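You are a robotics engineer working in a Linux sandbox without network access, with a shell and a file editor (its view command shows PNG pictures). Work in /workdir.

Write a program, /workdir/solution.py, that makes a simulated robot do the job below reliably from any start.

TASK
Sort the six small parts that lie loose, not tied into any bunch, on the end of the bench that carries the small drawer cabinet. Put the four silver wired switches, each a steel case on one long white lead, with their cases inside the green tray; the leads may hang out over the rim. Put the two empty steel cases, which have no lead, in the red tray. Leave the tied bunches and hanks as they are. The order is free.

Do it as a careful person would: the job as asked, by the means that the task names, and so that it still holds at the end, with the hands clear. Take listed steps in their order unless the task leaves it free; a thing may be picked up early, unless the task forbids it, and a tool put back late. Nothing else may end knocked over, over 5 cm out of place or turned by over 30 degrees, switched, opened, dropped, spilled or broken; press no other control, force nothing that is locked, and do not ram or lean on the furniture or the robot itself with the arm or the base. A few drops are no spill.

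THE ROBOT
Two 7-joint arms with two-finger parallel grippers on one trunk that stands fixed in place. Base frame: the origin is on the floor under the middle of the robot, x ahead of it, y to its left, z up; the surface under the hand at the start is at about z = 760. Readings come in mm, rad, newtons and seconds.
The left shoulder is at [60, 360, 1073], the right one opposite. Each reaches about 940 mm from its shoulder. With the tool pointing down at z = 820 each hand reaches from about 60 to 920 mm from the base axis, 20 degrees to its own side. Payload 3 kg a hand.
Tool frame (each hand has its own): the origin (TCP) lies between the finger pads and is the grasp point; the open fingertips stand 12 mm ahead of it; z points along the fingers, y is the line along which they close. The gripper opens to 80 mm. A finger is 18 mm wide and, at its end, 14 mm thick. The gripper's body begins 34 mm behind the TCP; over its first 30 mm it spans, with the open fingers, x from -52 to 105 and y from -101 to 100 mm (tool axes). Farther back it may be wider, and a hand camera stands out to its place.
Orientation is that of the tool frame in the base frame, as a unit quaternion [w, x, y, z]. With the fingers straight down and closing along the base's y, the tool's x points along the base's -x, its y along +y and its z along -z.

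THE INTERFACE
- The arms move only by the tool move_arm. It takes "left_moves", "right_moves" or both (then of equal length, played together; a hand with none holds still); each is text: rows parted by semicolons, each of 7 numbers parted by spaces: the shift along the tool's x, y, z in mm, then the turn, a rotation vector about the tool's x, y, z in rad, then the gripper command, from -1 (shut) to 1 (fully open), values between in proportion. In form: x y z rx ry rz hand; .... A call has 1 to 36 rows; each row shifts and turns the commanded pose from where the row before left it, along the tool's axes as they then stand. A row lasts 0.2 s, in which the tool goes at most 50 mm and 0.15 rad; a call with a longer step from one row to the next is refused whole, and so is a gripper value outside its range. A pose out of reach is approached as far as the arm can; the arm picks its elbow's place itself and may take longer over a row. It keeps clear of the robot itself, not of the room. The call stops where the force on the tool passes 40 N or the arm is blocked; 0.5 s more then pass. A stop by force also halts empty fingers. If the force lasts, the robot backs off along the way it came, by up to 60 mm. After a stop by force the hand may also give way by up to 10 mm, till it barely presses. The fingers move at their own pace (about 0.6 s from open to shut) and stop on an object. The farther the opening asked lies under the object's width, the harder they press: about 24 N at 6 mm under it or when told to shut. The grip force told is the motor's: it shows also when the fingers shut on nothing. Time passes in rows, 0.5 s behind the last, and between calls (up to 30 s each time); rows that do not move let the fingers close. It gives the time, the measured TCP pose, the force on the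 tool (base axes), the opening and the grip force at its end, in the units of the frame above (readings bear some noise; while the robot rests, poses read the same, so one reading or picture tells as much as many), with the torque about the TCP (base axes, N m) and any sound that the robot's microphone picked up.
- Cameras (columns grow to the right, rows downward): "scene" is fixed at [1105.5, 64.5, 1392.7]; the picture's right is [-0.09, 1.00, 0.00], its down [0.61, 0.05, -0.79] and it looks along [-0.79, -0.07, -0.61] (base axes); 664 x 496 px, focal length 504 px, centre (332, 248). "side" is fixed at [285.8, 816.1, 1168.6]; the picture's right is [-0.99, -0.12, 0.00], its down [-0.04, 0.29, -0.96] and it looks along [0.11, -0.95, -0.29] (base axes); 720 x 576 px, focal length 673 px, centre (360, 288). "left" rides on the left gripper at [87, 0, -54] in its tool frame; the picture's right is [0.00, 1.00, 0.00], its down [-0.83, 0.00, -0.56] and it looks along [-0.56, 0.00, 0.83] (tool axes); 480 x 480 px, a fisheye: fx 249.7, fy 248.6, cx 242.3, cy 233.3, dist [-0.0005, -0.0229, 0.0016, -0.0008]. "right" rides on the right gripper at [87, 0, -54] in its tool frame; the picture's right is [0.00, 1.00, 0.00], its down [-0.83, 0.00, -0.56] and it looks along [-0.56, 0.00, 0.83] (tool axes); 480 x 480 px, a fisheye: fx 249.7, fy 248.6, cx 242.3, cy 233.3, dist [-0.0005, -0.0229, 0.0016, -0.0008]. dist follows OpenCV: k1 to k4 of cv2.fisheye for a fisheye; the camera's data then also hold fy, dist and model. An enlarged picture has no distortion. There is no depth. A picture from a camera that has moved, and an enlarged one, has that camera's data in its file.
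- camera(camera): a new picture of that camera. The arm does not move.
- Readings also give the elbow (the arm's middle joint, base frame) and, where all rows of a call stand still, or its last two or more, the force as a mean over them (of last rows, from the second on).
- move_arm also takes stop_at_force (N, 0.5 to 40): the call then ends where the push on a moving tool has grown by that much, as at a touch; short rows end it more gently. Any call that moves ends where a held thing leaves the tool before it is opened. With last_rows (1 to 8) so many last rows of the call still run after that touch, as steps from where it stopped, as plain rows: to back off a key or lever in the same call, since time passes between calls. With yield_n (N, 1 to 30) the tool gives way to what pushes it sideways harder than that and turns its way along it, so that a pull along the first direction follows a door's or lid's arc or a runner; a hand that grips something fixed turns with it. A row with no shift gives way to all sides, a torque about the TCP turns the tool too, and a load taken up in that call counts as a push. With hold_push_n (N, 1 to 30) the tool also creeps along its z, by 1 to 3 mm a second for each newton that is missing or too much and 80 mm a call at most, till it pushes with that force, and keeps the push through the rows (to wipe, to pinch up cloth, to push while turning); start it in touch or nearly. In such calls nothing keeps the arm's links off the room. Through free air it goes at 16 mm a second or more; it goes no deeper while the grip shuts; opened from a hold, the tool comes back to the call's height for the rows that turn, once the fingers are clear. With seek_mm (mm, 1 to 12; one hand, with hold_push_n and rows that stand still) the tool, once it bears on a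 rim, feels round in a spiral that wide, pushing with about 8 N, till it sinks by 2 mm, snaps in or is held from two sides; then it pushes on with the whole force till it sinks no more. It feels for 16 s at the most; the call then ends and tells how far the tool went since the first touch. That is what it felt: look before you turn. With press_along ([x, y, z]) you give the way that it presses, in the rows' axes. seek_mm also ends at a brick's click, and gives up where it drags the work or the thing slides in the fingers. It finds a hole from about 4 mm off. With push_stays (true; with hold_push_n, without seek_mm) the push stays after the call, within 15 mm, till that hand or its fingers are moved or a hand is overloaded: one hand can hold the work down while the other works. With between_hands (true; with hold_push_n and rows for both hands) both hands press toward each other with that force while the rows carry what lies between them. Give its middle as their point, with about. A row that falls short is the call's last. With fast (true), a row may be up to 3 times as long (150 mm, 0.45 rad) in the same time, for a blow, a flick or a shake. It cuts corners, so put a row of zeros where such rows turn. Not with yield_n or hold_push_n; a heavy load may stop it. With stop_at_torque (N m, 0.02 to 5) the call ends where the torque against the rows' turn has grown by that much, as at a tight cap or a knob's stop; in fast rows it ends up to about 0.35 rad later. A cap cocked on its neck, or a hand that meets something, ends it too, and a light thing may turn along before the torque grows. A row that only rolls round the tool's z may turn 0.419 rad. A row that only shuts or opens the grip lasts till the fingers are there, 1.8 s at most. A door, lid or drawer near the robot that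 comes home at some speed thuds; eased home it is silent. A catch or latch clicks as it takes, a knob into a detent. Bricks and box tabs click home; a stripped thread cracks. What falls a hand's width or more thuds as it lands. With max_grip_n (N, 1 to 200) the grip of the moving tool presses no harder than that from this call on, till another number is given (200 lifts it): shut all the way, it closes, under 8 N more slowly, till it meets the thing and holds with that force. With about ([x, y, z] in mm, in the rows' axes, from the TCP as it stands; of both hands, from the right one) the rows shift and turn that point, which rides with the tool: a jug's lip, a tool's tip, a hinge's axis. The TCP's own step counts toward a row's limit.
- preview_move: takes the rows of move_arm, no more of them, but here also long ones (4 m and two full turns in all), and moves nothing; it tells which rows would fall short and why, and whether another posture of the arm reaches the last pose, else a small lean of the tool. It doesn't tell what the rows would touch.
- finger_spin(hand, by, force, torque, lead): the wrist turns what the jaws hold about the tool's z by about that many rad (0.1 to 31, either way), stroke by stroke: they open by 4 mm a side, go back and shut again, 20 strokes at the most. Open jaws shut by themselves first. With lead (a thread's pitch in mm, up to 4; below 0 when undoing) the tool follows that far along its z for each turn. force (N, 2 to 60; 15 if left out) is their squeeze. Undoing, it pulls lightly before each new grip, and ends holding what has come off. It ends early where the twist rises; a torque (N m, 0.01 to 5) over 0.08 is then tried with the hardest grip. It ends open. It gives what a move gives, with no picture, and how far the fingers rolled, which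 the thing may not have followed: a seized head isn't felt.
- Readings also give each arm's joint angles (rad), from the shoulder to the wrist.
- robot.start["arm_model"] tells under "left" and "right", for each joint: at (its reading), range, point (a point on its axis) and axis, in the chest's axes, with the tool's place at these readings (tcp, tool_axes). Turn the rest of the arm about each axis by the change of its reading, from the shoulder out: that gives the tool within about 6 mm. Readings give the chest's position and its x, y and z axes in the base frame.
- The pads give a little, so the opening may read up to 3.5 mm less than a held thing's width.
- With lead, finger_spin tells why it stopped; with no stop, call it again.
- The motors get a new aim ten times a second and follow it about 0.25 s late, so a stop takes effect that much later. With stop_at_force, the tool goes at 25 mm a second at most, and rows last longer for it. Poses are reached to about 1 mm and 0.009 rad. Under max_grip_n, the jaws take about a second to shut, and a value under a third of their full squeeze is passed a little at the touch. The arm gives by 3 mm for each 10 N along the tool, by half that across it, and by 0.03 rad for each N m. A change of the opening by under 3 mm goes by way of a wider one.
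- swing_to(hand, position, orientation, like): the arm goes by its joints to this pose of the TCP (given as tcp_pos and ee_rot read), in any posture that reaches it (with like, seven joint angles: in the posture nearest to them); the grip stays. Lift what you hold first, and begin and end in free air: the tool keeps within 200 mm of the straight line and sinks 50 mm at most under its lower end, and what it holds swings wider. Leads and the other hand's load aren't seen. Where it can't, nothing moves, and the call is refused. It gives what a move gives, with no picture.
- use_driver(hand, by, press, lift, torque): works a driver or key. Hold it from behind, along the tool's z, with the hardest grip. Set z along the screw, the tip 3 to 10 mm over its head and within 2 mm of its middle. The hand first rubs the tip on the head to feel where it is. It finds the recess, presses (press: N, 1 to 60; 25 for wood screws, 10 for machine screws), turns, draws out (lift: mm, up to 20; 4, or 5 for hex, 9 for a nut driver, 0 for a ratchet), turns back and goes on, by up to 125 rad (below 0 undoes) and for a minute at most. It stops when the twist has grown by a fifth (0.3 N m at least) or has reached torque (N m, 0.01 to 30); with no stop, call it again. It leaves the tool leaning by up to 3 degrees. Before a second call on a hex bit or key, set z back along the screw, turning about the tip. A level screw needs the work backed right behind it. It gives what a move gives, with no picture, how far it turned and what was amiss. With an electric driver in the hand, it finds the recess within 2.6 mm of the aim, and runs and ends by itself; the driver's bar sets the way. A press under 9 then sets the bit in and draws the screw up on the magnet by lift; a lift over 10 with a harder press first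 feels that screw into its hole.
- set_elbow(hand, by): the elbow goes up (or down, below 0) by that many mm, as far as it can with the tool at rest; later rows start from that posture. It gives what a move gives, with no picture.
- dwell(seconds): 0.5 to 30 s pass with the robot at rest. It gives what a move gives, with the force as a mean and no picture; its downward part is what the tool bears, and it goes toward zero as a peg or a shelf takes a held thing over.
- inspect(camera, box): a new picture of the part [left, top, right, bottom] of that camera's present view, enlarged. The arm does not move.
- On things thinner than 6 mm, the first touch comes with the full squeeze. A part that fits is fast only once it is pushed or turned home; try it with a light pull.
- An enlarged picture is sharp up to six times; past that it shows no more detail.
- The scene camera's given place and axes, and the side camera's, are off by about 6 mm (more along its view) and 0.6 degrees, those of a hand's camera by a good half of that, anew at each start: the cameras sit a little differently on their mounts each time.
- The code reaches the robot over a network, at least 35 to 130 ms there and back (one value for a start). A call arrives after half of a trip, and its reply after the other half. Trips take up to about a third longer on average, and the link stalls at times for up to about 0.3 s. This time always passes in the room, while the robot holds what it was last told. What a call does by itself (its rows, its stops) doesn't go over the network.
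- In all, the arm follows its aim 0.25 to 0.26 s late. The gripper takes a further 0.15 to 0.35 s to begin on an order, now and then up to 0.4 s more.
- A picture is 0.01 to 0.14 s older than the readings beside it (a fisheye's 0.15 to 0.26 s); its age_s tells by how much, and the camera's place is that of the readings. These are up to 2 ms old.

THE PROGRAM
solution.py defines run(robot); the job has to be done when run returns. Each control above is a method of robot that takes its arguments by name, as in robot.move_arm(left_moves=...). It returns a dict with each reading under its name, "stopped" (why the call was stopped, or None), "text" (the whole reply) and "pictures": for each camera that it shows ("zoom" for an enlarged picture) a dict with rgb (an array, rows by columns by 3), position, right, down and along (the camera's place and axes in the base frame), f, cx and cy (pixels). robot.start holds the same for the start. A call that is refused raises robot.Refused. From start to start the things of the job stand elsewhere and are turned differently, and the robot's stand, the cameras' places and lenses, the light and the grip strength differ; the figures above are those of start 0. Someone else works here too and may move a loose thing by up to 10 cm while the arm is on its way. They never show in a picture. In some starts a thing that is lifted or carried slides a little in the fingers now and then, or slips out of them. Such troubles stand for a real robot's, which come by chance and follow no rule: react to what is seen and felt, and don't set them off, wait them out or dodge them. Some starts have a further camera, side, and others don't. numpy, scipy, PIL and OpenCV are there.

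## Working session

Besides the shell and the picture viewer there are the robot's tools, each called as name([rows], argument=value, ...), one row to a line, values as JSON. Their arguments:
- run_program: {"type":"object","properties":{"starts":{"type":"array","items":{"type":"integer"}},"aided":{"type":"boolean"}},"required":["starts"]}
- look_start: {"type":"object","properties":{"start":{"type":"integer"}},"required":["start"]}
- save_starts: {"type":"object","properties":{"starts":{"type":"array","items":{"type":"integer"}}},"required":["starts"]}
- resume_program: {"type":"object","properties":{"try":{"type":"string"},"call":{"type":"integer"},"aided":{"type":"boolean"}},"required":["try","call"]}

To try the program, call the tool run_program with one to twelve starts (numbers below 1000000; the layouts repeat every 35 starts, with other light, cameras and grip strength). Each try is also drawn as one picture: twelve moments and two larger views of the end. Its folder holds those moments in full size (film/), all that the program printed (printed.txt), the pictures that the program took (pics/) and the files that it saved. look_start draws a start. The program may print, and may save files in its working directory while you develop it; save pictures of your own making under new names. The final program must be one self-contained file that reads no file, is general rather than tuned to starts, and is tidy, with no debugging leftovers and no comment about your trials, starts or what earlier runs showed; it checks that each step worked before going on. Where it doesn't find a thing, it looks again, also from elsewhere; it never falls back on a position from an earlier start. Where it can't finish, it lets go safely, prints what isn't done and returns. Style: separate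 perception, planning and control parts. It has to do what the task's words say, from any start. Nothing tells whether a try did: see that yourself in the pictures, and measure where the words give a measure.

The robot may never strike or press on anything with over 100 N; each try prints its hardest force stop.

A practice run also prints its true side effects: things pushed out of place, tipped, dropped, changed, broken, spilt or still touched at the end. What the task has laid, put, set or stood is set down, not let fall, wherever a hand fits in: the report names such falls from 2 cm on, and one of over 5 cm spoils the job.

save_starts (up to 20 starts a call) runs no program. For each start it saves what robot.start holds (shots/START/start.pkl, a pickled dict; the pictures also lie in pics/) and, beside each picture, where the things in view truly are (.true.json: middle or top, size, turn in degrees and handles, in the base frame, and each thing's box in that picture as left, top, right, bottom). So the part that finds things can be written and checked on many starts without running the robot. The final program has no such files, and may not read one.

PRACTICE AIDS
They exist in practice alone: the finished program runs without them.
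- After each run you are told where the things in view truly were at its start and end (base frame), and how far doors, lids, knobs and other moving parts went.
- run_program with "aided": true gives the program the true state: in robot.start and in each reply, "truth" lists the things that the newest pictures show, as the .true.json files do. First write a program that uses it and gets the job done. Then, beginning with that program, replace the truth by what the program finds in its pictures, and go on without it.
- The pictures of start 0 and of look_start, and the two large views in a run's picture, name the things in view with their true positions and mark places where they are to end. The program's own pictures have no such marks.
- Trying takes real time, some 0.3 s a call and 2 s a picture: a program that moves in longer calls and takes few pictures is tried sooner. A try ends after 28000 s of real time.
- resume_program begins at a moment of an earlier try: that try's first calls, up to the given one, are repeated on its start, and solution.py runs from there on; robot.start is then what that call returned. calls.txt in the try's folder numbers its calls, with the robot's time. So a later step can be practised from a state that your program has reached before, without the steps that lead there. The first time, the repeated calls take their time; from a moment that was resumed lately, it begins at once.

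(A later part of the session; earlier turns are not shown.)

```bash
cd /workdir; cat src/a_head.py src/b_perc.py
```

```text
"""Sort the loose parts on the bench: wired switches go into the green tray, empty cases into the red.

The hand cameras map the bench from above. Parts are taken from the top of the pile down, each
switch is lifted till its springy lead hangs free, and each part is set down by touch.
Lengths are in mm and angles in rad, in the robot's base frame. A hand's pose is
[x, y, z, yaw, lean, roll]: its fingers close at right angles to the yaw and lean about that line.
"""
from dataclasses import dataclass, replace
from functools import cached_property
from itertools import combinations, permutations, product

import cv2
import numpy as np
from scipy import ndimage
from scipy.optimize import least_squares, linear_sum_assignment
from scipy.spatial import cKDTree
from scipy.spatial.transform import Rotation

BENCH_Z = 760.0
WORK_CENTRE, WORK_HALF = np.array([540.0, 0.0]), np.array([380.0, 370.0])
CASE_SIZE, CASE_HEIGHT = np.array([24.0, 19.0]), 8.0
LEAD_LENGTH, LEAD_STEP = 363.0, 3.0
TRAY_HALF, TRAY_WALL, TRAY_CORNER = np.array([75.0, 60.0]), 4.0, 10.0
TRAY_FLOOR_Z, TRAY_RIM_Z = BENCH_Z + 4.0, BENCH_Z + 40.0
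LEAST_SCORE, SURE_SCORE = 0.46, 0.62
WANTED = {"green": 4, "red": 2}


# ---------------------------------------------------------------- geometry

CORNERS = np.array([[-1, -1], [-1, 1], [1, -1], [1, 1]])


def unit(angle):
    return np.stack([np.cos(angle), np.sin(angle)], -1)


def heading(vector):
    return np.arctan2(vector[..., 1], vector[..., 0])


def norm(vector):
    return np.linalg.norm(vector, axis=-1)


def wrap(angle, period=2 * np.pi):
    return (angle + period / 2) % period - period / 2


def turned(points, angle):
    points = np.asarray(points, float)
    x, y, cos, sin = points[..., 0], points[..., 1], np.cos(angle), np.sin(angle)
    return np.stack([cos * x - sin * y, sin * x + cos * y], -1)


def box_distance(points, centre, angle, half):
    """Signed distance of points from a rectangle's outline, negative inside."""
    excess = np.abs(turned(points - centre, -angle)) - half
    return norm(np.maximum(excess, 0)) + np.minimum(excess.max(-1), 0)


def ramp(value, zero, one):
    return np.clip((value - zero) / (one - zero), 0, 1)


def grid(first, second):
    return np.stack(np.meshgrid(first, second, indexing="ij"), -1)


def at_height(points, z):
    return np.concatenate([points, np.full_like(points[..., :1], z)], -1)


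def resampled(line, spacing):
    run = np.r_[0, np.cumsum(norm(np.diff(line, axis=0)))]
    places = np.arange(0, run[-1], spacing)
    return np.stack([np.interp(places, run, line[:, axis]) for axis in (0, 1)], -1)


@dataclass(eq=False)
class Bench:
    """The free end of the bench: x of its near edge, y of its end, and where the bunches begin."""
    near: float
    end: float
    bunch_line: np.ndarray

    def from_bunches(self, points):
        return points[..., 1] - np.interp(points[..., 0], *self.bunch_line.T)

    def margin(self, points):
        return np.min([points[..., 0] - self.near, self.end - points[..., 1], self.from_bunches(points)], 0)


@dataclass(eq=False)
class Tray:
    """A tray as seen from above; `scale` is how much larger it looked than it is."""
    centre: np.ndarray
    angle: float
    scale: float

    def corners(self, inset=0.0):
        outline = self.centre + self.scale * turned(CORNERS * (TRAY_HALF - inset), self.angle)
        return np.vstack([at_height(outline, z) for z in (TRAY_RIM_Z, BENCH_Z)])

    def distance(self, points):
        return box_distance(points, self.centre, self.angle, TRAY_HALF)

    def moved_from(self, other):
        return norm(self.centre - other.centre) + TRAY_HALF[0] * abs(wrap(self.angle - other.angle, np.pi))

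    def carried(self, points, before):
        """Where points that lay in the tray as it stood before are now."""
        return self.centre + turned(points - before.centre, wrap(self.angle - before.angle, np.pi))

    def from_walls(self, points):
        return np.abs(self.distance(points) + TRAY_WALL / 2) - TRAY_WALL / 2


@dataclass(eq=False)
class Part:
    """A case as seen from above; `angle` is the heading of its long side."""
    centre: np.ndarray
    angle: float
    size: np.ndarray
    score: float
    floor: float
    lead: np.ndarray = None

    @property
    def wired(self):
        return self.lead is not None

    @property
    def colour(self):
        return "green" if self.wired else "red"

    def distance(self, points):
        return box_distance(points, self.centre, self.angle, self.size / 2)


# ---------------------------------------------------------------- perception

def project(camera, points):
    """Pixels (column, row) at which a camera sees points of the base frame."""
    rays = points - camera["position"]
    x, y, z = (rays @ camera[axis] for axis in ("right", "down", "along"))
    if camera.get("model") == "fisheye":
        radius = np.hypot(x, y) + 1e-9
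        theta = np.arctan2(radius, z)
        scale = theta * np.polyval([*camera["dist"][::-1], 1.0], theta ** 2) / radius
    else:
        scale = 1 / np.maximum(z, 1e-6)
    return np.stack([camera["cx"] + camera["f"] * scale * x,
                     camera["cy"] + camera.get("fy", camera["f"]) * scale * y], -1)


class TopView:
    """Pictures from one eye point, joined and redrawn to scale on a level plane."""

    def __init__(self, pictures, centre, half, pitch, z):
        self.pitch, self.z, self.eye = pitch, z, np.asarray(pictures[0]["position"])
        self.origin = centre - half
        self.points = grid(*(np.arange(*span, pitch, dtype=np.float64).astype(np.float32)
                             for span in zip(centre - half, centre + half)))
        self.rgb = np.zeros((*self.points.shape[:2], 3), np.float32)
        weights = np.zeros(self.points.shape[:2], np.float32)
        for picture in pictures:
            tile, weight = self.redraw(picture)
            shared = (weight > 4) & (weights > 4)
            if shared.sum() > 500:
                tile *= np.median((self.rgb[shared] + 1) / (tile[shared] + 1), 0)
            self.rgb = cv2.blendLinear(self.rgb, tile, weights, weight)
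            weights += weight
        self.seen = weights > 0.1
        self.rgb[~self.seen] = self.rgb[self.seen].mean() if self.seen.any() else 1

    def redraw(self, picture):
        """A picture on the view's plane, and weights that fade towards the picture's border."""
        coarse = 4
        rows, columns = self.points.shape[:2]
        knots = grid(*(np.arange(0, count, coarse) + (coarse - 1) / 2 for count in (rows, columns)))
        pixels = project(picture, at_height(self.origin + self.pitch * knots, self.z)).clip(-1e4, 1e4) - 0.5
        pixels = cv2.resize(pixels.astype(np.float32), None, fx=coarse, fy=coarse)[:rows, :columns]
        rgb = picture["rgb"].astype(np.float32)
        shrink = self.pitch * picture["f"] / (self.eye[2] - self.z)
        if shrink > 1.5:
            rgb = cv2.GaussianBlur(rgb, (0, 0), 0.4 * shrink)
        margin = cv2.distanceTransform(np.pad(np.ones_like(rgb[1:-1, 1:-1, 0], np.uint8), 1), cv2.DIST_C, 3)
        return (cv2.remap(image, pixels, None, cv2.INTER_LINEAR) for image in (rgb, np.minimum(margin, 60) ** 2))

    def sample(self, image, points):
        index = ((points - self.origin) / self.pitch)[..., ::-1].astype(np.float32)
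        table = index.reshape(-1, index.shape[-2], 2)
        values = cv2.remap(image.astype(np.float32, copy=False), table, None, cv2.INTER_LINEAR,
                           borderMode=cv2.BORDER_REPLICATE)
        return values.reshape(points.shape[:-1] + image.shape[2:])

    def drawn_at(self, points):
        """Where points in space appear on the view's plane."""
        rays = points - self.eye
        return self.eye[:2] + rays[:, :2] * (self.z - self.eye[2]) / rays[:, 2:]

    def covered_by(self, corners):
        """Mask of what a convex body with these corners covers."""
        hull = cv2.convexHull(np.int32((self.drawn_at(corners) - self.origin)[:, ::-1] / self.pitch + 0.5))
        return cv2.fillConvexPoly(np.zeros(self.seen.shape, np.uint8), hull, 1) > 0

    def blur(self, image, sigma):
        return cv2.GaussianBlur(image.astype(np.float32), (0, 0), sigma / self.pitch)

    def broad_blur(self, image, sigma):
        small = cv2.resize(image.astype(np.float32), None, fx=1 / 8, fy=1 / 8, interpolation=cv2.INTER_AREA)
        return cv2.resize(self.blur(small, sigma / 8), image.shape[1::-1])

    def morph(self, image, operation, diameter):
        size = int(diameter / self.pitch) | 1
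        disc = cv2.getStructuringElement(cv2.MORPH_ELLIPSE, (size, size))
        return cv2.morphologyEx(image.astype(np.float32), operation, disc).astype(image.dtype)

    def distance_to(self, mask):
        distance = cv2.distanceTransform((~mask).astype(np.uint8), cv2.DIST_L2, 5)
        return np.minimum(distance * self.pitch, 1000)

    def patches(self, mask):
        """Labels of a mask's connected patches, and the area that goes with each label."""
        labels = ndimage.label(mask)[0]
        return labels, np.bincount(labels[mask], minlength=1) * self.pitch ** 2

    @cached_property
    def log_rgb(self):
        return np.log(self.rgb + 12)

    @cached_property
    def whiteness(self):
        """About 1 on thin white things and 0 on the bench, the trays and broad bright faces."""
        pale = self.blur(self.rgb.min(-1), 0.4)
        pale = self.morph(pale, cv2.MORPH_OPEN, 1.3)
        level = np.median(self.rgb[::4, ::4].mean(-1))
        ground = np.maximum(self.morph(pale, cv2.MORPH_OPEN, 9), 0.85 * level)
        return np.log(np.maximum(pale, ground) / ground) / 0.7

    @cached_property
    def leads(self):
        """Mask of the white leads, without the glints on the cases."""
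        labels = ndimage.label(self.whiteness > 0.25)[0]
        spans = self.pitch * norm([(0, 0)] + [labels[box].shape for box in ndimage.find_objects(labels)])
        return (self.whiteness > 0.4) & (spans[labels] > 1.5 * CASE_SIZE[0])

    def tinted(self, colour):
        red, green, blue = np.moveaxis(self.blur(self.log_rgb, 0.7), -1, 0)
        if colour == "red":
            return red - np.maximum(green, blue) > 0.3
        return (green - red > 0.17) & (green - blue > 0.1)


def find_tray(view, colour):
    """Fit the tray's outline to patches of its colour, which leads may cut apart; None if none fits."""
    mask = view.morph(view.tinted(colour), cv2.MORPH_OPEN, 2.5)
    labels, areas = view.patches(view.morph(mask, cv2.MORPH_CLOSE, 10))
    patches = [(areas[i], cv2.convexHull(view.points[labels == i].astype(np.float32))[:, 0])
               for i in np.argsort(-areas)[:5] if areas[i] > 200]
    directions = unit(np.linspace(0, 2 * np.pi, 72, endpoint=False))

    def misfit(values, extent):
        corners = view.drawn_at(Tray(values[:2], *values[2:]).corners(TRAY_CORNER))
        return (corners @ directions.T).max(0) + TRAY_CORNER - extent

    best, best_error = None, 3.5
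    for group in (group for size in (1, 2, 3) for group in combinations(patches, size)):
        hull = np.vstack([corners for _, corners in group])
        centre, (length, width), degrees = cv2.minAreaRect(hull)
        if sum(area for area, _ in group) < 6000 or max(length, width) > 300:
            continue
        guess = [*centre, np.radians(degrees if length > width else degrees + 90), 1.0]
        fit = least_squares(misfit, guess, args=[(hull @ directions.T).max(0)], loss="soft_l1", x_scale="jac")
        error = np.percentile(np.abs(fit.fun), 60) + 200 * (fit.x[3] - 1) ** 2
        if error < best_error:
            best, best_error = Tray(fit.x[:2], *fit.x[2:]), error
    if best_error > 2: LOG("   tray error %.1f" % best_error)  # DBG
    return best


def find_bunches(view):
    """Mask of the tied bunches and hanks: broad, busy patches that run out of the view."""
    grey = view.blur(view.log_rgb.mean(-1), 0.6)
    busy = np.hypot(*np.gradient(grey, view.pitch)) > 0.1
    dense = view.blur(busy, 6) > 0.22
    solid = ndimage.binary_fill_holes(dense) & (view.distance_to(dense) < 8)
    broad = view.distance_to(view.distance_to(~solid) > 24) < 27
    labels, areas = view.patches(broad)
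    tied = areas > 9000
    tied[labels[:, 0]] = True
    return broad & tied[labels]


# Outlines of a case that lies flat or is tipped up, and a penalty for the less likely ones.
CASE_OUTLINES = [((24, 19), 0.0), ((24, 21), 0.06), ((21, 19), 0.05), ((24, 16), 0.06),
                 ((18, 19), 0.06), ((24, 13), 0.08), ((14, 19), 0.08), ((24, 9), 0.1), ((9, 19), 0.11)]


class CaseFinder:
    """Finds steel cases on one surface by their edges and by their hue, which a shadow lacks."""
    STEP, MARGIN = 0.5, 32

    def __init__(self, view, surface):
        self.view = view
        visible = view.distance_to(view.leads) > 1.3
        self.steel = view.morph(self.hue_departure(surface & visible), cv2.MORPH_CLOSE, 2.5) * visible
        self.layers = np.dstack([visible, self.steel - 0.5 * visible]).astype(np.float32)

    def hue_departure(self, surface):
        """1 where the hue clearly differs from that of the surface around, 0 where it doesn't."""
        if not surface.any():
            return np.zeros(surface.shape, np.float32)
        rgb = self.view.blur(self.view.rgb, 0.6)
        strong = rgb[..., np.argmax(np.median(rgb[surface], 0) * [0.7, 1, 0.7])] + 0.1
        hues, trust = rgb / strong[..., None], strong / (strong + 8)
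        usual = np.median(hues[surface], 0)
        slack = 0.003 + 0.04 * max(norm(usual - 1) - 0.3, 0)
        for _ in range(3):
            departure = norm(hues - usual) * trust
            departure /= np.median(departure[surface]) + slack
            alike = surface * np.exp(-(departure / 2) ** 2) + 1e-6
            sums = self.view.broad_blur(np.dstack([hues * alike[..., None], alike]), 20)
            usual = sums[..., :3] / sums[..., 3:]
        return surface * ramp(departure, 2.2, 5.0)

    def edge_sums(self, patch, visible):
        smooth = cv2.GaussianBlur(patch, (0, 0), 1.0 / self.STEP, sigmaY=0.3 / self.STEP)
        slope = np.abs(np.gradient(smooth, self.STEP, axis=0)).max(-1)
        return np.cumsum(visible * slope / (slope + 0.12) + (1 - visible) * 0.4, 1)

    def fit_at(self, near, reach, angle):
        span = int(reach / self.STEP) + self.MARGIN
        points = near + turned(grid(*[np.arange(-span, span + 1) * self.STEP] * 2), angle)
        patch, layers = (self.view.sample(image, points) for image in (self.view.log_rgb, self.layers))
        across = self.edge_sums(patch, layers[..., 0])
        along = self.edge_sums(np.ascontiguousarray(patch.swapaxes(0, 1)), layers[..., 0].T)

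        def window(image, row=0, column=0):
            return image[self.MARGIN + row:row - self.MARGIN, self.MARGIN + column:column - self.MARGIN]

        def side_pair(sums, apart, length):
            a, b = apart // 2, length // 2 - 1
            return [(window(sums, row, b) - window(sums, row, -b - 1)) / (2 * b + 1) for row in (-a, a)]

        fits = []
        for (outline, penalty), quarter in product(CASE_OUTLINES, (0, 1)):
            rows, columns = (int(size / self.STEP) for size in np.roll(outline, quarter))
            sides = np.array(side_pair(across, rows, columns) + [s.T for s in side_pair(along, columns, rows)])
            steel = window(cv2.blur(layers, (columns + 1, rows + 1)))[..., 1] * np.prod(outline / CASE_SIZE)
            score = (0.65 * sides.mean(0) + 0.35 * sides.min(0)) * (1 + 1.4 * steel) - penalty
            peak = np.unravel_index(score.argmax(), score.shape)
            fits.append(Part(window(points)[peak], angle + quarter * np.pi / 2, np.array(outline, float),
                             float(score[peak]), self.view.z - CASE_HEIGHT))
        return max(fits, key=lambda part: part.score)

    def fit(self, near, reach):
        """The outline that best matches a case within `reach` of a point."""
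        def best_of(angles):
            return max((self.fit_at(near, reach, angle) for angle in angles), key=lambda part: part.score)

        rough = best_of(np.radians(np.arange(0, 90, 6)))
        return best_of(rough.angle + np.radians([-3, -1.5, 0, 1.5, 3]))

    def find_all(self, limit=30):
        view = self.view
        solid = view.morph(view.morph(self.steel, cv2.MORPH_OPEN, 2.5), cv2.MORPH_CLOSE, 8)
        mass = view.blur(solid, 6) - view.broad_blur(solid, 16)
        peaks = (mass == ndimage.maximum_filter(mass, int(12 / view.pitch))) & (mass > 0.05)
        spots = view.points[peaks][np.argsort(-mass[peaks])[:limit]]
        cases = []
        for case in sorted((self.fit(spot, 10) for spot in spots), key=lambda case: -case.score):
            if case.score > LEAST_SCORE and all(other.distance(case.centre) > 4 for other in cases):
                cases.append(case)
        return cases
```

```bash
cd /workdir; cat src/c_leads.py src/d_scene.py src/e_plan.py
```

```text
def straight_edge(view, axis, start, way):
    """Coordinate of the first long straight edge met from `start` along a base axis."""
    sigmas = np.roll([0.5, 5.0], axis) / view.pitch
    smooth = cv2.GaussianBlur(view.log_rgb, (0, 0), sigmas[1], sigmaY=sigmas[0])
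    slope = np.abs(np.gradient(smooth, view.pitch, axis=axis)).max(-1)
    slope = np.where(view.distance_to(view.whiteness > 0.6) < 4, 0, slope / (slope + 0.02))
    across = np.take(view.points[..., axis], 0, 1 - axis)
    along = np.take(view.points[..., 1 - axis], 0, axis)[::8]
    profiles = []
    for skew in np.linspace(-0.03, 0.03, 41):
        line = grid(across, along)
        line[..., 0] += skew * (along - along.mean())
        profiles.append(view.sample(slope, line[..., ::1 - 2 * axis]).mean(1))
    profile = np.max(profiles, 0)
    profile -= ndimage.grey_opening(profile, int(24 / view.pitch))
    outward = (across - start) * way
    edges = outward[(outward > 0) & (profile > 0.17)]
    return start + way * (edges.min() if edges.size else outward.max())


def brass(view, point):
    """Area of brass colour around a point, in square mm."""
    patch = view.sample(view.log_rgb, point + grid(*[np.arange(-6, 6.1, 0.25)] * 2))
    patch = patch - np.median(view.log_rgb[::4, ::4], (0, 1))
    red, green, blue = np.moveaxis(patch, -1, 0)
    return float((ramp(red - blue, 0.25, 0.5) * (red > green) * (green - blue > red - green)).sum() / 16)


def lead_root(view, case):
    """Where and which way a lead leaves a case, and how clearly: it must end there, not pass over."""
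    best = (-1.0, case.centre, 0.0)
    for side in range(4):
        outward = case.angle + side * np.pi / 2
        depth, width = case.size[side % 2] / 2, case.size[1 - side % 2] / 2
        offsets = np.arange(-width + 1.5, width - 1, 0.5)
        roots = case.centre + turned(grid([depth], offsets)[0], outward)
        bends = np.radians(np.arange(-45, 46, 5))
        rays = roots[:, None, None] + unit(outward + bends)[:, None] * np.arange(-9, 13)[:, None]
        white = np.minimum(view.sample(view.whiteness, rays), 0.8) / 0.8
        clarity = (white[..., 12:].mean(-1) + white[..., 12:].min(-1)) / 2 - 0.7 * white[..., :7].mean(-1)
        clarity -= 0.6 * bends ** 2 + 0.1 * (side % 2 == 0) + 0.02 * np.abs(np.abs(offsets) - width / 2)[:, None]
        i, j = np.unravel_index(clarity.argmax(), clarity.shape)
        value = clarity[i, j] + 0.3 * ramp(brass(view, roots[i]), 0, 3)
        if value > best[0]:
            best = (value, roots[i], outward + bends[j])
    return best


def centred(view, line):
    """A traced line, shifted onto the middle of the lead under it."""
    normals = unit(heading(np.gradient(line, axis=0)) + np.pi / 2)
    offsets = np.linspace(-2.5, 2.5, 21)
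    white = view.sample(view.whiteness, line[:, None] + normals[:, None] * offsets[:, None]) + 0.01
    shift = ndimage.median_filter(white @ offsets / white.sum(1), 7, mode="mirror")
    return line + normals * ndimage.gaussian_filter1d(shift, 1.0)[:, None]


def trace_lead(view, root, direction):
    """Follow a lead from its root by a beam search that lets the curvature change only slowly."""
    ridge = view.blur(ramp(view.whiteness, 0.15, 0.5), 0.6)
    changes = 0.004 * np.sinh(np.linspace(-4, 4, 11))
    headings, curls = grid(direction + np.linspace(-0.4, 0.4, 9), np.linspace(-0.3, 0.3, 21)).reshape(-1, 2).T
    paths, totals = np.tile(root, (len(curls), 1, 1)), -5 * curls ** 2
    best, best_total = np.array([root, root + LEAD_STEP * unit(direction)]), 0.0
    for run in np.arange(0, LEAD_LENGTH, LEAD_STEP):
        bends = curls[:, None] + changes
        ahead = headings[:, None] + bends
        ends = paths[:, -1, None] + LEAD_STEP * unit(ahead)
        stiffness = 200 + 800 * ramp(run, 30, 100)
        gain = view.sample(ridge, ends) - 0.4 - stiffness * (changes ** 2 + 0.01 * bends ** 2)
        scores = (totals[:, None] + gain).ravel()
        order = np.argsort(-scores)
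        bends, ahead, ends = bends.ravel(), ahead.ravel(), ends.reshape(-1, 2)
        cells = np.round(np.c_[ends / 0.8, ahead / 0.05, bends / 0.015][order]) @ [1e10, 1e6, 1e3, 1]
        keep = order[np.sort(np.unique(cells, return_index=True)[1])[:800]]
        paths = np.concatenate([paths[keep // len(changes)], ends[keep, None]], 1)
        headings, curls, totals = ahead[keep], bends[keep], scores[keep]
        if totals[0] > best_total:
            best, best_total = paths[0], totals[0]
        elif totals[0] < best_total - 12:
            break
    return centred(view, best)


def crossings(view, first, second):
    """Where two leads meet: the run along each, and the chance that the first lies below.

    The lower lead is dimmed where the flanks and the shadow of the upper one pass over it.
    """
    spacing = 0.25
    lines = [resampled(lead, spacing) for lead in (first, second)]
    gaps, partners = cKDTree(lines[1]).query(lines[0])
    dips = []
    for line in lines:
        light = ndimage.gaussian_filter1d(view.sample(view.log_rgb, line).mean(-1), 1.0)
        dips.append(ndimage.grey_closing(light, int(14 / spacing)) - light)
    found = []
    for (stretch,) in ndimage.find_objects(ndimage.label(gaps < 3.0)[0]):
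        places = [np.arange(stretch.start, stretch.stop), partners[stretch]]
        a, b = (dip[place].max() + dip[place].mean() for dip, place in zip(dips, places))
        found.append((places[0].min() * spacing, places[1].min() * spacing,
                      0.5 + 0.5 * np.tanh(3 * (a - b) / (a + b + 0.03))))
    return found


def find_bench(view):
    bunches = np.where(find_bunches(view), view.points[..., 1], view.origin[1]).max(1)
    bunches = np.maximum(ndimage.maximum_filter1d(bunches, int(10 / view.pitch)), np.percentile(bunches, 90) - 60)
    return Bench(straight_edge(view, 0, 330, -1), straight_edge(view, 1, 100, 1), np.c_[view.points[:, 0, 0], bunches])


def attach_leads(view, cases):
    """Give each case the lead that starts at it; a trace along other cases' leads is not its own."""
    taken = np.full((1, 2), 1e6)
    for (clarity, *start), case in sorted(((lead_root(view, case), case) for case in cases), key=lambda c: -c[0][0]):
        if clarity > 0.55:
            lead = trace_lead(view, *start)
            if clarity > 1.1 or np.mean(cKDTree(taken).query(lead)[0] < 2.5) < 0.7:
                case.lead, taken = lead, np.vstack([taken, lead])
    return cases


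def find_loose_parts(view, bench, trays):
    hidden = np.any([~view.seen] + [view.covered_by(tray.corners()) for tray in trays.values()], 0)
    surface = (view.distance_to(hidden) > 3) & (bench.margin(view.points) > 2)
    return attach_leads(view, CaseFinder(view, surface).find_all())


def grain_of(view, case):
    """Log ratio of the grain on a case's top to that around it. A switch is knurled, an empty case smooth."""
    grey = view.log_rgb.mean(-1)
    grain = np.abs(view.blur(grey, 0.25) - view.blur(grey, 0.8))
    distance, clear = case.distance(view.points), view.distance_to(view.leads) > 2.5
    face, around = clear & (distance < -3), clear & (distance > 4) & (distance < 12)
    if min(face.sum(), around.sum()) < 20:
        return 0.0
    return np.log((np.median(grain[face]) + 1e-4) / (np.median(grain[around]) + 1e-4))


def examine(view, guess):
    """The part that a close view shows where one was seen from afar; None if there is none."""
    trays = view.morph(view.tinted("red") | view.tinted("green"), cv2.MORPH_OPEN, 3)
    surface = ndimage.binary_fill_holes(trays | view.leads) if guess.floor > BENCH_Z else ~trays
    case = CaseFinder(view, surface & view.seen).fit(guess.centre, 12)
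    grain = grain_of(view, case)
    clarity, root, direction = lead_root(view, case)
    LOG("  examine", case.centre.round(1), case.size, "score %.2f grain %.2f clarity %.2f" % (case.score, grain, clarity))  # DBG
    if case.score < LEAST_SCORE:
        return None
    if clarity + 0.25 * np.clip(grain - 0.4, -1, 1) + 0.1 * guess.wired > 0.75:
        case.lead = trace_lead(view, root, direction)
        beyond = np.abs(turned(root - case.centre, -case.angle)) - case.size / 2
        if beyond[0] > beyond[1]:
            case.angle, case.size = case.angle + np.pi / 2, case.size[::-1]
    return case


def whole_lead(view, guess, part):
    """The lead whose start a close look has shown, traced on in the wide view; None for an empty case."""
    if not part.wired:
        return None
    start = part.lead[:3] + guess.centre - part.centre
    if guess.wired and norm(guess.lead[0] - start[0]) < 6:
        return guess.lead
    return trace_lead(view, start[0], heading(start[-1] - start[0]))


@dataclass(eq=False)
class Scene:
    view: TopView
    bench: Bench
    trays: dict
    parts: list
    contents: dict

    def cases(self):
        """All cases that show clearly, on the bench or in a tray."""
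        in_trays = [case for contents in self.contents.values() for case in contents.cases]
        return [case for case in {*self.parts, *in_trays} if case.score > SURE_SCORE]


class Contents:
    """What lies in a tray, from a view straight above it."""

    def __init__(self, view, tray):
        self.view, self.tray = view, tray
        inside = tray.distance(view.points) < -TRAY_WALL / 2
        finder = CaseFinder(view, inside)
        self.cases = finder.find_all()
        self.from_leads = view.distance_to(view.leads & inside)
        self.from_cases = view.distance_to(view.morph(finder.steel > 0.4, cv2.MORPH_OPEN, 4))
        for case in self.cases:
            self.from_cases = np.minimum(self.from_cases, case.distance(view.points).clip(0))


class Stock:
    """Keeps track of the cases that were set down in one tray."""

    def __init__(self):
        self.spots, self.tray, self.seen = np.zeros((0, 2)), None, 0

    def add(self, spot, tray):
        self.spots, self.tray = np.vstack([tray.carried(self.spots, self.tray), spot]), tray

    def update(self, contents, most):
        """Match the spots with a new view. Returns the cases that got into the tray some other way.

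        A spot whose case doesn't show is kept, as it may be covered, unless there are over `most`.
        """
        spots = contents.tray.carried(self.spots, self.tray or contents.tray)
        centres = np.array([case.centre for case in contents.cases]).reshape(-1, 2)
        doubts = 100 * ramp(np.array([case.score for case in contents.cases]), SURE_SCORE, LEAST_SCORE)
        old, new = linear_sum_assignment(norm(spots[:, None] - centres) + doubts)
        covered = np.delete(spots, old, 0)[:max(most - len(new), 0)]
        self.spots, self.tray, self.seen = np.vstack([centres[new], covered]), contents.tray, len(centres)
        return [case for index, case in enumerate(contents.cases) if index not in new]


# ---------------------------------------------------------------- planning

FINGER_AHEAD, FINGER_HALF_WIDTH = 12.0, 10.0
FINGER_TIP, FINGER_AT_RIM = 16.0, 27.0
RELEASE_GAP = 4.0
LOOK_LEAN = 0.25
CLEAR_Z, HANGING_Z = BENCH_Z + 130, BENCH_Z + 360
ROBOT_FRONT_X = 185.0
# Heights of a case, and how far towards the lead's tip it is held there, to lay a lead without pushing it.
LAYING_ARC = ((300, 0.42), (230, 0.28), (150, 0.09), (80, 0.01))


def pose(point, z, yaw, lean=0.0):
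    point = np.asarray(point, float)
    return np.stack(np.broadcast_arrays(point[..., 0], point[..., 1], z, yaw, lean, 0.0), -1)


def raised(hand, z):
    return pose(hand[:2], z, *hand[3:5])


class Reach:
    """Where one arm can put its hand with the fingers down."""
    WRIST_BACK, WRIST_OFFSET, WRIST_MIDDLE, WRIST_SWING = 210.0, 88.0, -0.8, 2.65
    SPANS, LEAST_RADIUS = (230.0, 695.0), 270.0

    def __init__(self, side):
        self.sign = 1 if side == "left" else -1
        self.shoulder = np.array([60.0, 360.0 * self.sign, 1073.0])

    def bearing(self, point):
        return heading(point - self.shoulder[:2])

    def easy_yaw(self, point):
        """The yaw that leaves the last joint in the middle of its range."""
        return self.bearing(point) + self.sign * self.WRIST_MIDDLE

    def nearest_yaw(self, point, yaw):
        return np.clip(yaw, *self.easy_yaw(point) + (self.WRIST_SWING - 0.1) * np.array([-1, 1]))

    def wrist(self, hand):
        return hand[..., :2] + self.WRIST_BACK * np.sin(hand[..., 4:5]) * unit(hand[..., 3])

    def correction(self, hand):
        """The level shift that brings a pose neither too far from the shoulder nor too near."""
        outward = self.wrist(hand) - self.shoulder[:2]
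        rise = hand[..., 2] + self.WRIST_BACK * np.cos(hand[..., 4]) - self.shoulder[2]
        near, far = (self.WRIST_OFFSET + np.sqrt(np.maximum(span ** 2 - rise ** 2, 0)) for span in self.SPANS)
        radius = np.clip(norm(outward), np.maximum(near, self.LEAST_RADIUS), far)
        return outward * (radius / norm(outward) - 1)[..., None]

    def shortfall(self, hand):
        """Roughly how many mm a pose is out of reach."""
        twist = np.abs(hand[..., 3] - self.easy_yaw(self.wrist(hand))) - self.WRIST_SWING
        return np.maximum(norm(self.correction(hand)), 100 * twist)

    def viewpoint(self, point, z, camera_offset, yaw):
        """The pose, turned least from `yaw`, that puts the hand's camera above a point."""
        yaws = yaw + np.arange(-24, 25) * np.pi / 12
        hands = pose(point - turned(camera_offset[:2], yaws), z - camera_offset[2], yaws, LOOK_LEAN)
        return hands[np.argmin(self.shortfall(hands) + np.abs(yaws - yaw))]


def burdens(scene):
    """For each part, the risk of dragging or flinging another one by taking it now."""
    burden = dict.fromkeys(scene.parts, 0.0)
    for first, second in combinations([part for part in scene.parts if part.wired], 2):
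        for a, b, below in crossings(scene.view, first.lead, second.lead):
            for part, own, other, chance in ((first, a, b, below), (second, b, a, 1 - below)):
                burden[part] += chance * (0.5 + 2.5 * ramp(own, 300, 60) * (0.4 + 0.6 * ramp(other, 330, 100)))
    for switch, part in permutations(scene.parts, 2):
        if switch.wired:
            line = resampled(switch.lead, 1.0)
            gaps = part.distance(line)
            across = line[gaps < -1]
            if len(across) < 4:
                burden[part] += (0.5 if part.wired else 1.5) * ramp(gaps.min(), 12, 2)
                burden[switch] += 0.7 * ramp(gaps.min(), 2, 0)
            elif scene.view.sample(scene.view.leads, across).mean() > 0.4 or not part.wired:
                burden[part] += 5
            else:
                burden[switch] += 5
    return burden


def priorities(scene):
    """Cost of taking each part next: fallen and free ones first, empty cases before switches."""
    costs = burdens(scene)
    for part in scene.parts:
        costs[part] += 2 * ramp(part.score, SURE_SCORE, LEAST_SCORE) * (not part.wired) - 3 * (part.floor > BENCH_Z)
        if part.wired:
            costs[part] += 0.2 + 0.8 * ramp(scene.trays["green"].distance(part.lead).min(), -20, 200)
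    return costs


def finger_prints(inner, outer):
    """Points that cover both fingers between two distances from the TCP, for a hand at yaw 0."""
    across = np.linspace(inner, outer, 2 + int((outer - inner) / 3))
    return grid(np.linspace(-FINGER_HALF_WIDTH, FINGER_HALF_WIDTH, 7), np.r_[-across, across]).reshape(-1, 2)


@dataclass
class Grasp:
    cost: float
    hand: np.ndarray
    opening: float


def plan_grasps(view, part, scene, reach):
    """Ways to take a case, best first, with the fingers clear of leads, other cases and tray walls."""
    from_leads = view.distance_to(view.leads & (part.distance(view.points) > 1.5))
    others = [other for other in scene.cases() if norm(other.centre - part.centre) > 12]
    covered = ramp(np.mean(view.leads[part.distance(view.points) < -2]), 0.04, 0.12)

    def trial(skew, slide, gaps):
        yaw = part.angle + skew + np.pi / 2
        span = CASE_SIZE @ np.abs(unit(skew))
        point, half = part.centre + turned([slide, (gaps[0] - gaps[1]) / 2], yaw), (span + sum(gaps)) / 2
        swept, tips, shanks = (point + turned(finger_prints(half + a, half + b), yaw)
                               for a, b in ((-6, 0), (0, FINGER_TIP), (-6, FINGER_AT_RIM)))
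        cost = 3 * abs(wrap(skew, np.pi / 2)) + (1.5 if part.wired else 0.1) * abs(np.sin(skew))
        cost += 0.015 * slide ** 2 + 0.03 * (12 - sum(gaps)) + 2.5 * covered
        cost += 2.0 * ramp(view.sample(from_leads, swept).min(), 1.5, 0)
        cost += 0.6 * ramp(view.sample(from_leads, tips).min(), 1.5, 0)
        cost += sum(4 * ramp(other.distance(tips).min(), 3, -3) for other in others)
        cost += sum(8 * ramp(tray.from_walls(shanks).min(), 6, -2) ** 2 for tray in scene.trays.values())
        return Grasp(cost, pose(point, part.floor + FINGER_AHEAD + 1, yaw), 2 * half)

    def within_reach(grasp, half_turns):
        point, z, yaw = grasp.hand[:2], grasp.hand[2], grasp.hand[3] + half_turns * np.pi
        twist = wrap(yaw - reach.easy_yaw(point))
        leans = np.linspace(-0.25, 0.5, 16)
        hands = pose(point, z + 7 * np.abs(leans), reach.easy_yaw(point) + twist, leans)
        strain = 0.3 * reach.shortfall(hands) + 2 * np.abs(leans) + part.wired * 3 * ramp(abs(twist), 2.1, 2.4)
        return Grasp(grasp.cost + strain.min(), hands[strain.argmin()], grasp.opening)

    grasps = []
    for skew in np.radians(np.arange(-90, 90, 10)):
        trials = (trial(skew, slide, gaps) for slide in (0, -3, 3, -6, 6) for gaps in product((6, 3), repeat=2))
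        best = min(trials, key=lambda grasp: grasp.cost)
        grasps += [within_reach(best, half_turns) for half_turns in (0, 1)]
    return sorted(grasps, key=lambda grasp: grasp.cost)


def lead_in_hand(part, hand):
    """A part's lead at full length, as a hand at yaw 0 would hold it; the lead keeps its shape."""
    onward = unit(heading(part.lead[-1] - part.lead[-10:][0]))
    whole = resampled(np.vstack([part.lead, part.lead[-1] + LEAD_LENGTH * onward]), 2 * LEAD_STEP)
    return turned(whole[:int(LEAD_LENGTH / 2 / LEAD_STEP)] - hand[:2], -hand[3])


def lead_cost(leads, tray, scene):
    """Cost of laying a lead: it shouldn't lever its case up, touch the robot or cover what is left."""
    lever = 2 * LEAD_STEP * (tray.distance(leads) > -TRAY_WALL).argmax(-1)
    overhang = (leads[..., 1] > scene.bench.end).mean(-1)
    cost = (5 + 6 * overhang) * ramp(lever, 105, 25) ** 2 + 2 * overhang
    cost += 10 * ramp(leads[..., 10:, 0].min(-1), ROBOT_FRONT_X + 50, ROBOT_FRONT_X)
    cost += 5 * ramp(leads[..., 30:, 0].min(-1), scene.bench.near + 110, scene.bench.near)
    cost += 2 * ramp(tray.distance(leads[..., 35:, :]).min(-1), 30, 0)
    cost += 0.5 * ramp(scene.bench.from_bunches(leads).min(-1), 20, -40)
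    red_open = any(not part.wired for part in scene.parts)
    cost += (2.5 if red_open else 0.8) * ramp(scene.trays["red"].distance(leads).min(-1), 30, -10)
    for part in scene.parts:
        cost += 3 * ramp(part.distance(leads).min(-1), 70, 15)
        if part.wired:
            gaps, index = cKDTree(part.lead).query(leads, distance_upper_bound=40)
            cost += (ramp(gaps, 40, 5) * (0.7 + 1.8 * ramp(index * LEAD_STEP, 300, 60))).max(-1)
    return cost


@dataclass
class Placement:
    cost: float
    hand: np.ndarray
    approach: list


def plan_placement(part, grasp, scene, reach, refused=()):
    """Where and how turned to set a held case down in a tray, and the way down to there."""
    contents = scene.contents[part.colour]
    tray, view = contents.tray, contents.view
    spots = tray.centre + turned(grid(np.arange(-54, 55, 6), np.arange(-39, 40, 6)).reshape(-1, 2), tray.angle)
    yaws = reach.easy_yaw(tray.centre) + np.linspace(-2.6, 2.6, 41)
    hands = pose(spots[:, None], TRAY_FLOOR_Z + FINGER_AHEAD, yaws).reshape(-1, 6)

    def placed(points):
        return hands[:, None, :2] + turned(points, hands[:, 3:4])

    half = CASE_SIZE[0] / 2 + RELEASE_GAP
    corners = CORNERS * [FINGER_HALF_WIDTH + 2, half + FINGER_AT_RIM]
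    room = -tray.distance(placed(corners)).max(-1) - TRAY_WALL
    hands, room = hands[room > 4], room[room > 4]
    prints = placed(finger_prints(0, half + FINGER_TIP))
    cost = ramp(room, 9, 3) + 0.3 * reach.shortfall(hands) - 0.008 * norm(hands[:, :2] - tray.centre)
    cost += 4 * ramp(view.sample(contents.from_cases, prints).min(-1), 7, 0)
    cost += (ramp(view.sample(contents.from_leads, prints), 5, 0) * (0.6 + ramp(tray.distance(prints), -40, -10))).max(-1)
    for hand in refused:
        cost += 4 * ramp(norm(hands[:, :2] - hand[:2]), 30, 10)
    if not part.wired:
        cost += ramp(room, 16, 4)
        stages = [pose(hands[:, :2], CLEAR_Z, hands[:, 3])]
    else:
        leads = placed(lead_in_hand(part, grasp.hand))
        cost += lead_cost(leads, tray, scene)
        outward = leads[:, -1] - hands[:, :2]
        outward *= ramp(scene.bench.end - 40 - hands[:, 1:2], 0, np.maximum(LAYING_ARC[0][1] * outward[:, 1:], 1))
        stages = [pose(hands[:, :2] + share * outward, hands[:, 2] + up, hands[:, 3]) for up, share in LAYING_ARC]
    cost += 0.3 * np.max([reach.shortfall(stage) for stage in stages], 0)
    best = cost.argmin()
    return Placement(cost[best], hands[best], [stage[best] for stage in stages])


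def plan_transfer(part, grasps, scene, reach):
    """The grasp and the placement that go best together."""
    plans = [(grasp, plan_placement(part, grasp, scene, reach)) for grasp in grasps]
    return min(plans, key=lambda plan: plan[0].cost + plan[1].cost + 0.03 * abs(plan[0].hand[3] - plan[1].hand[3]))


def turning_point(start, bench, reach):
    """The place nearest to `start`, well over the bench, at which a hanging lead can be swung round."""
    points = grid(np.arange(380, 640, 10.0), np.arange(-200, 200, 10.0)).reshape(-1, 2)
    strain = reach.shortfall(pose(points, HANGING_Z, reach.easy_yaw(points))) + (100 - bench.margin(points)).clip(0)
    return points[np.argmin(norm(points - start) + 10 * strain)]
```

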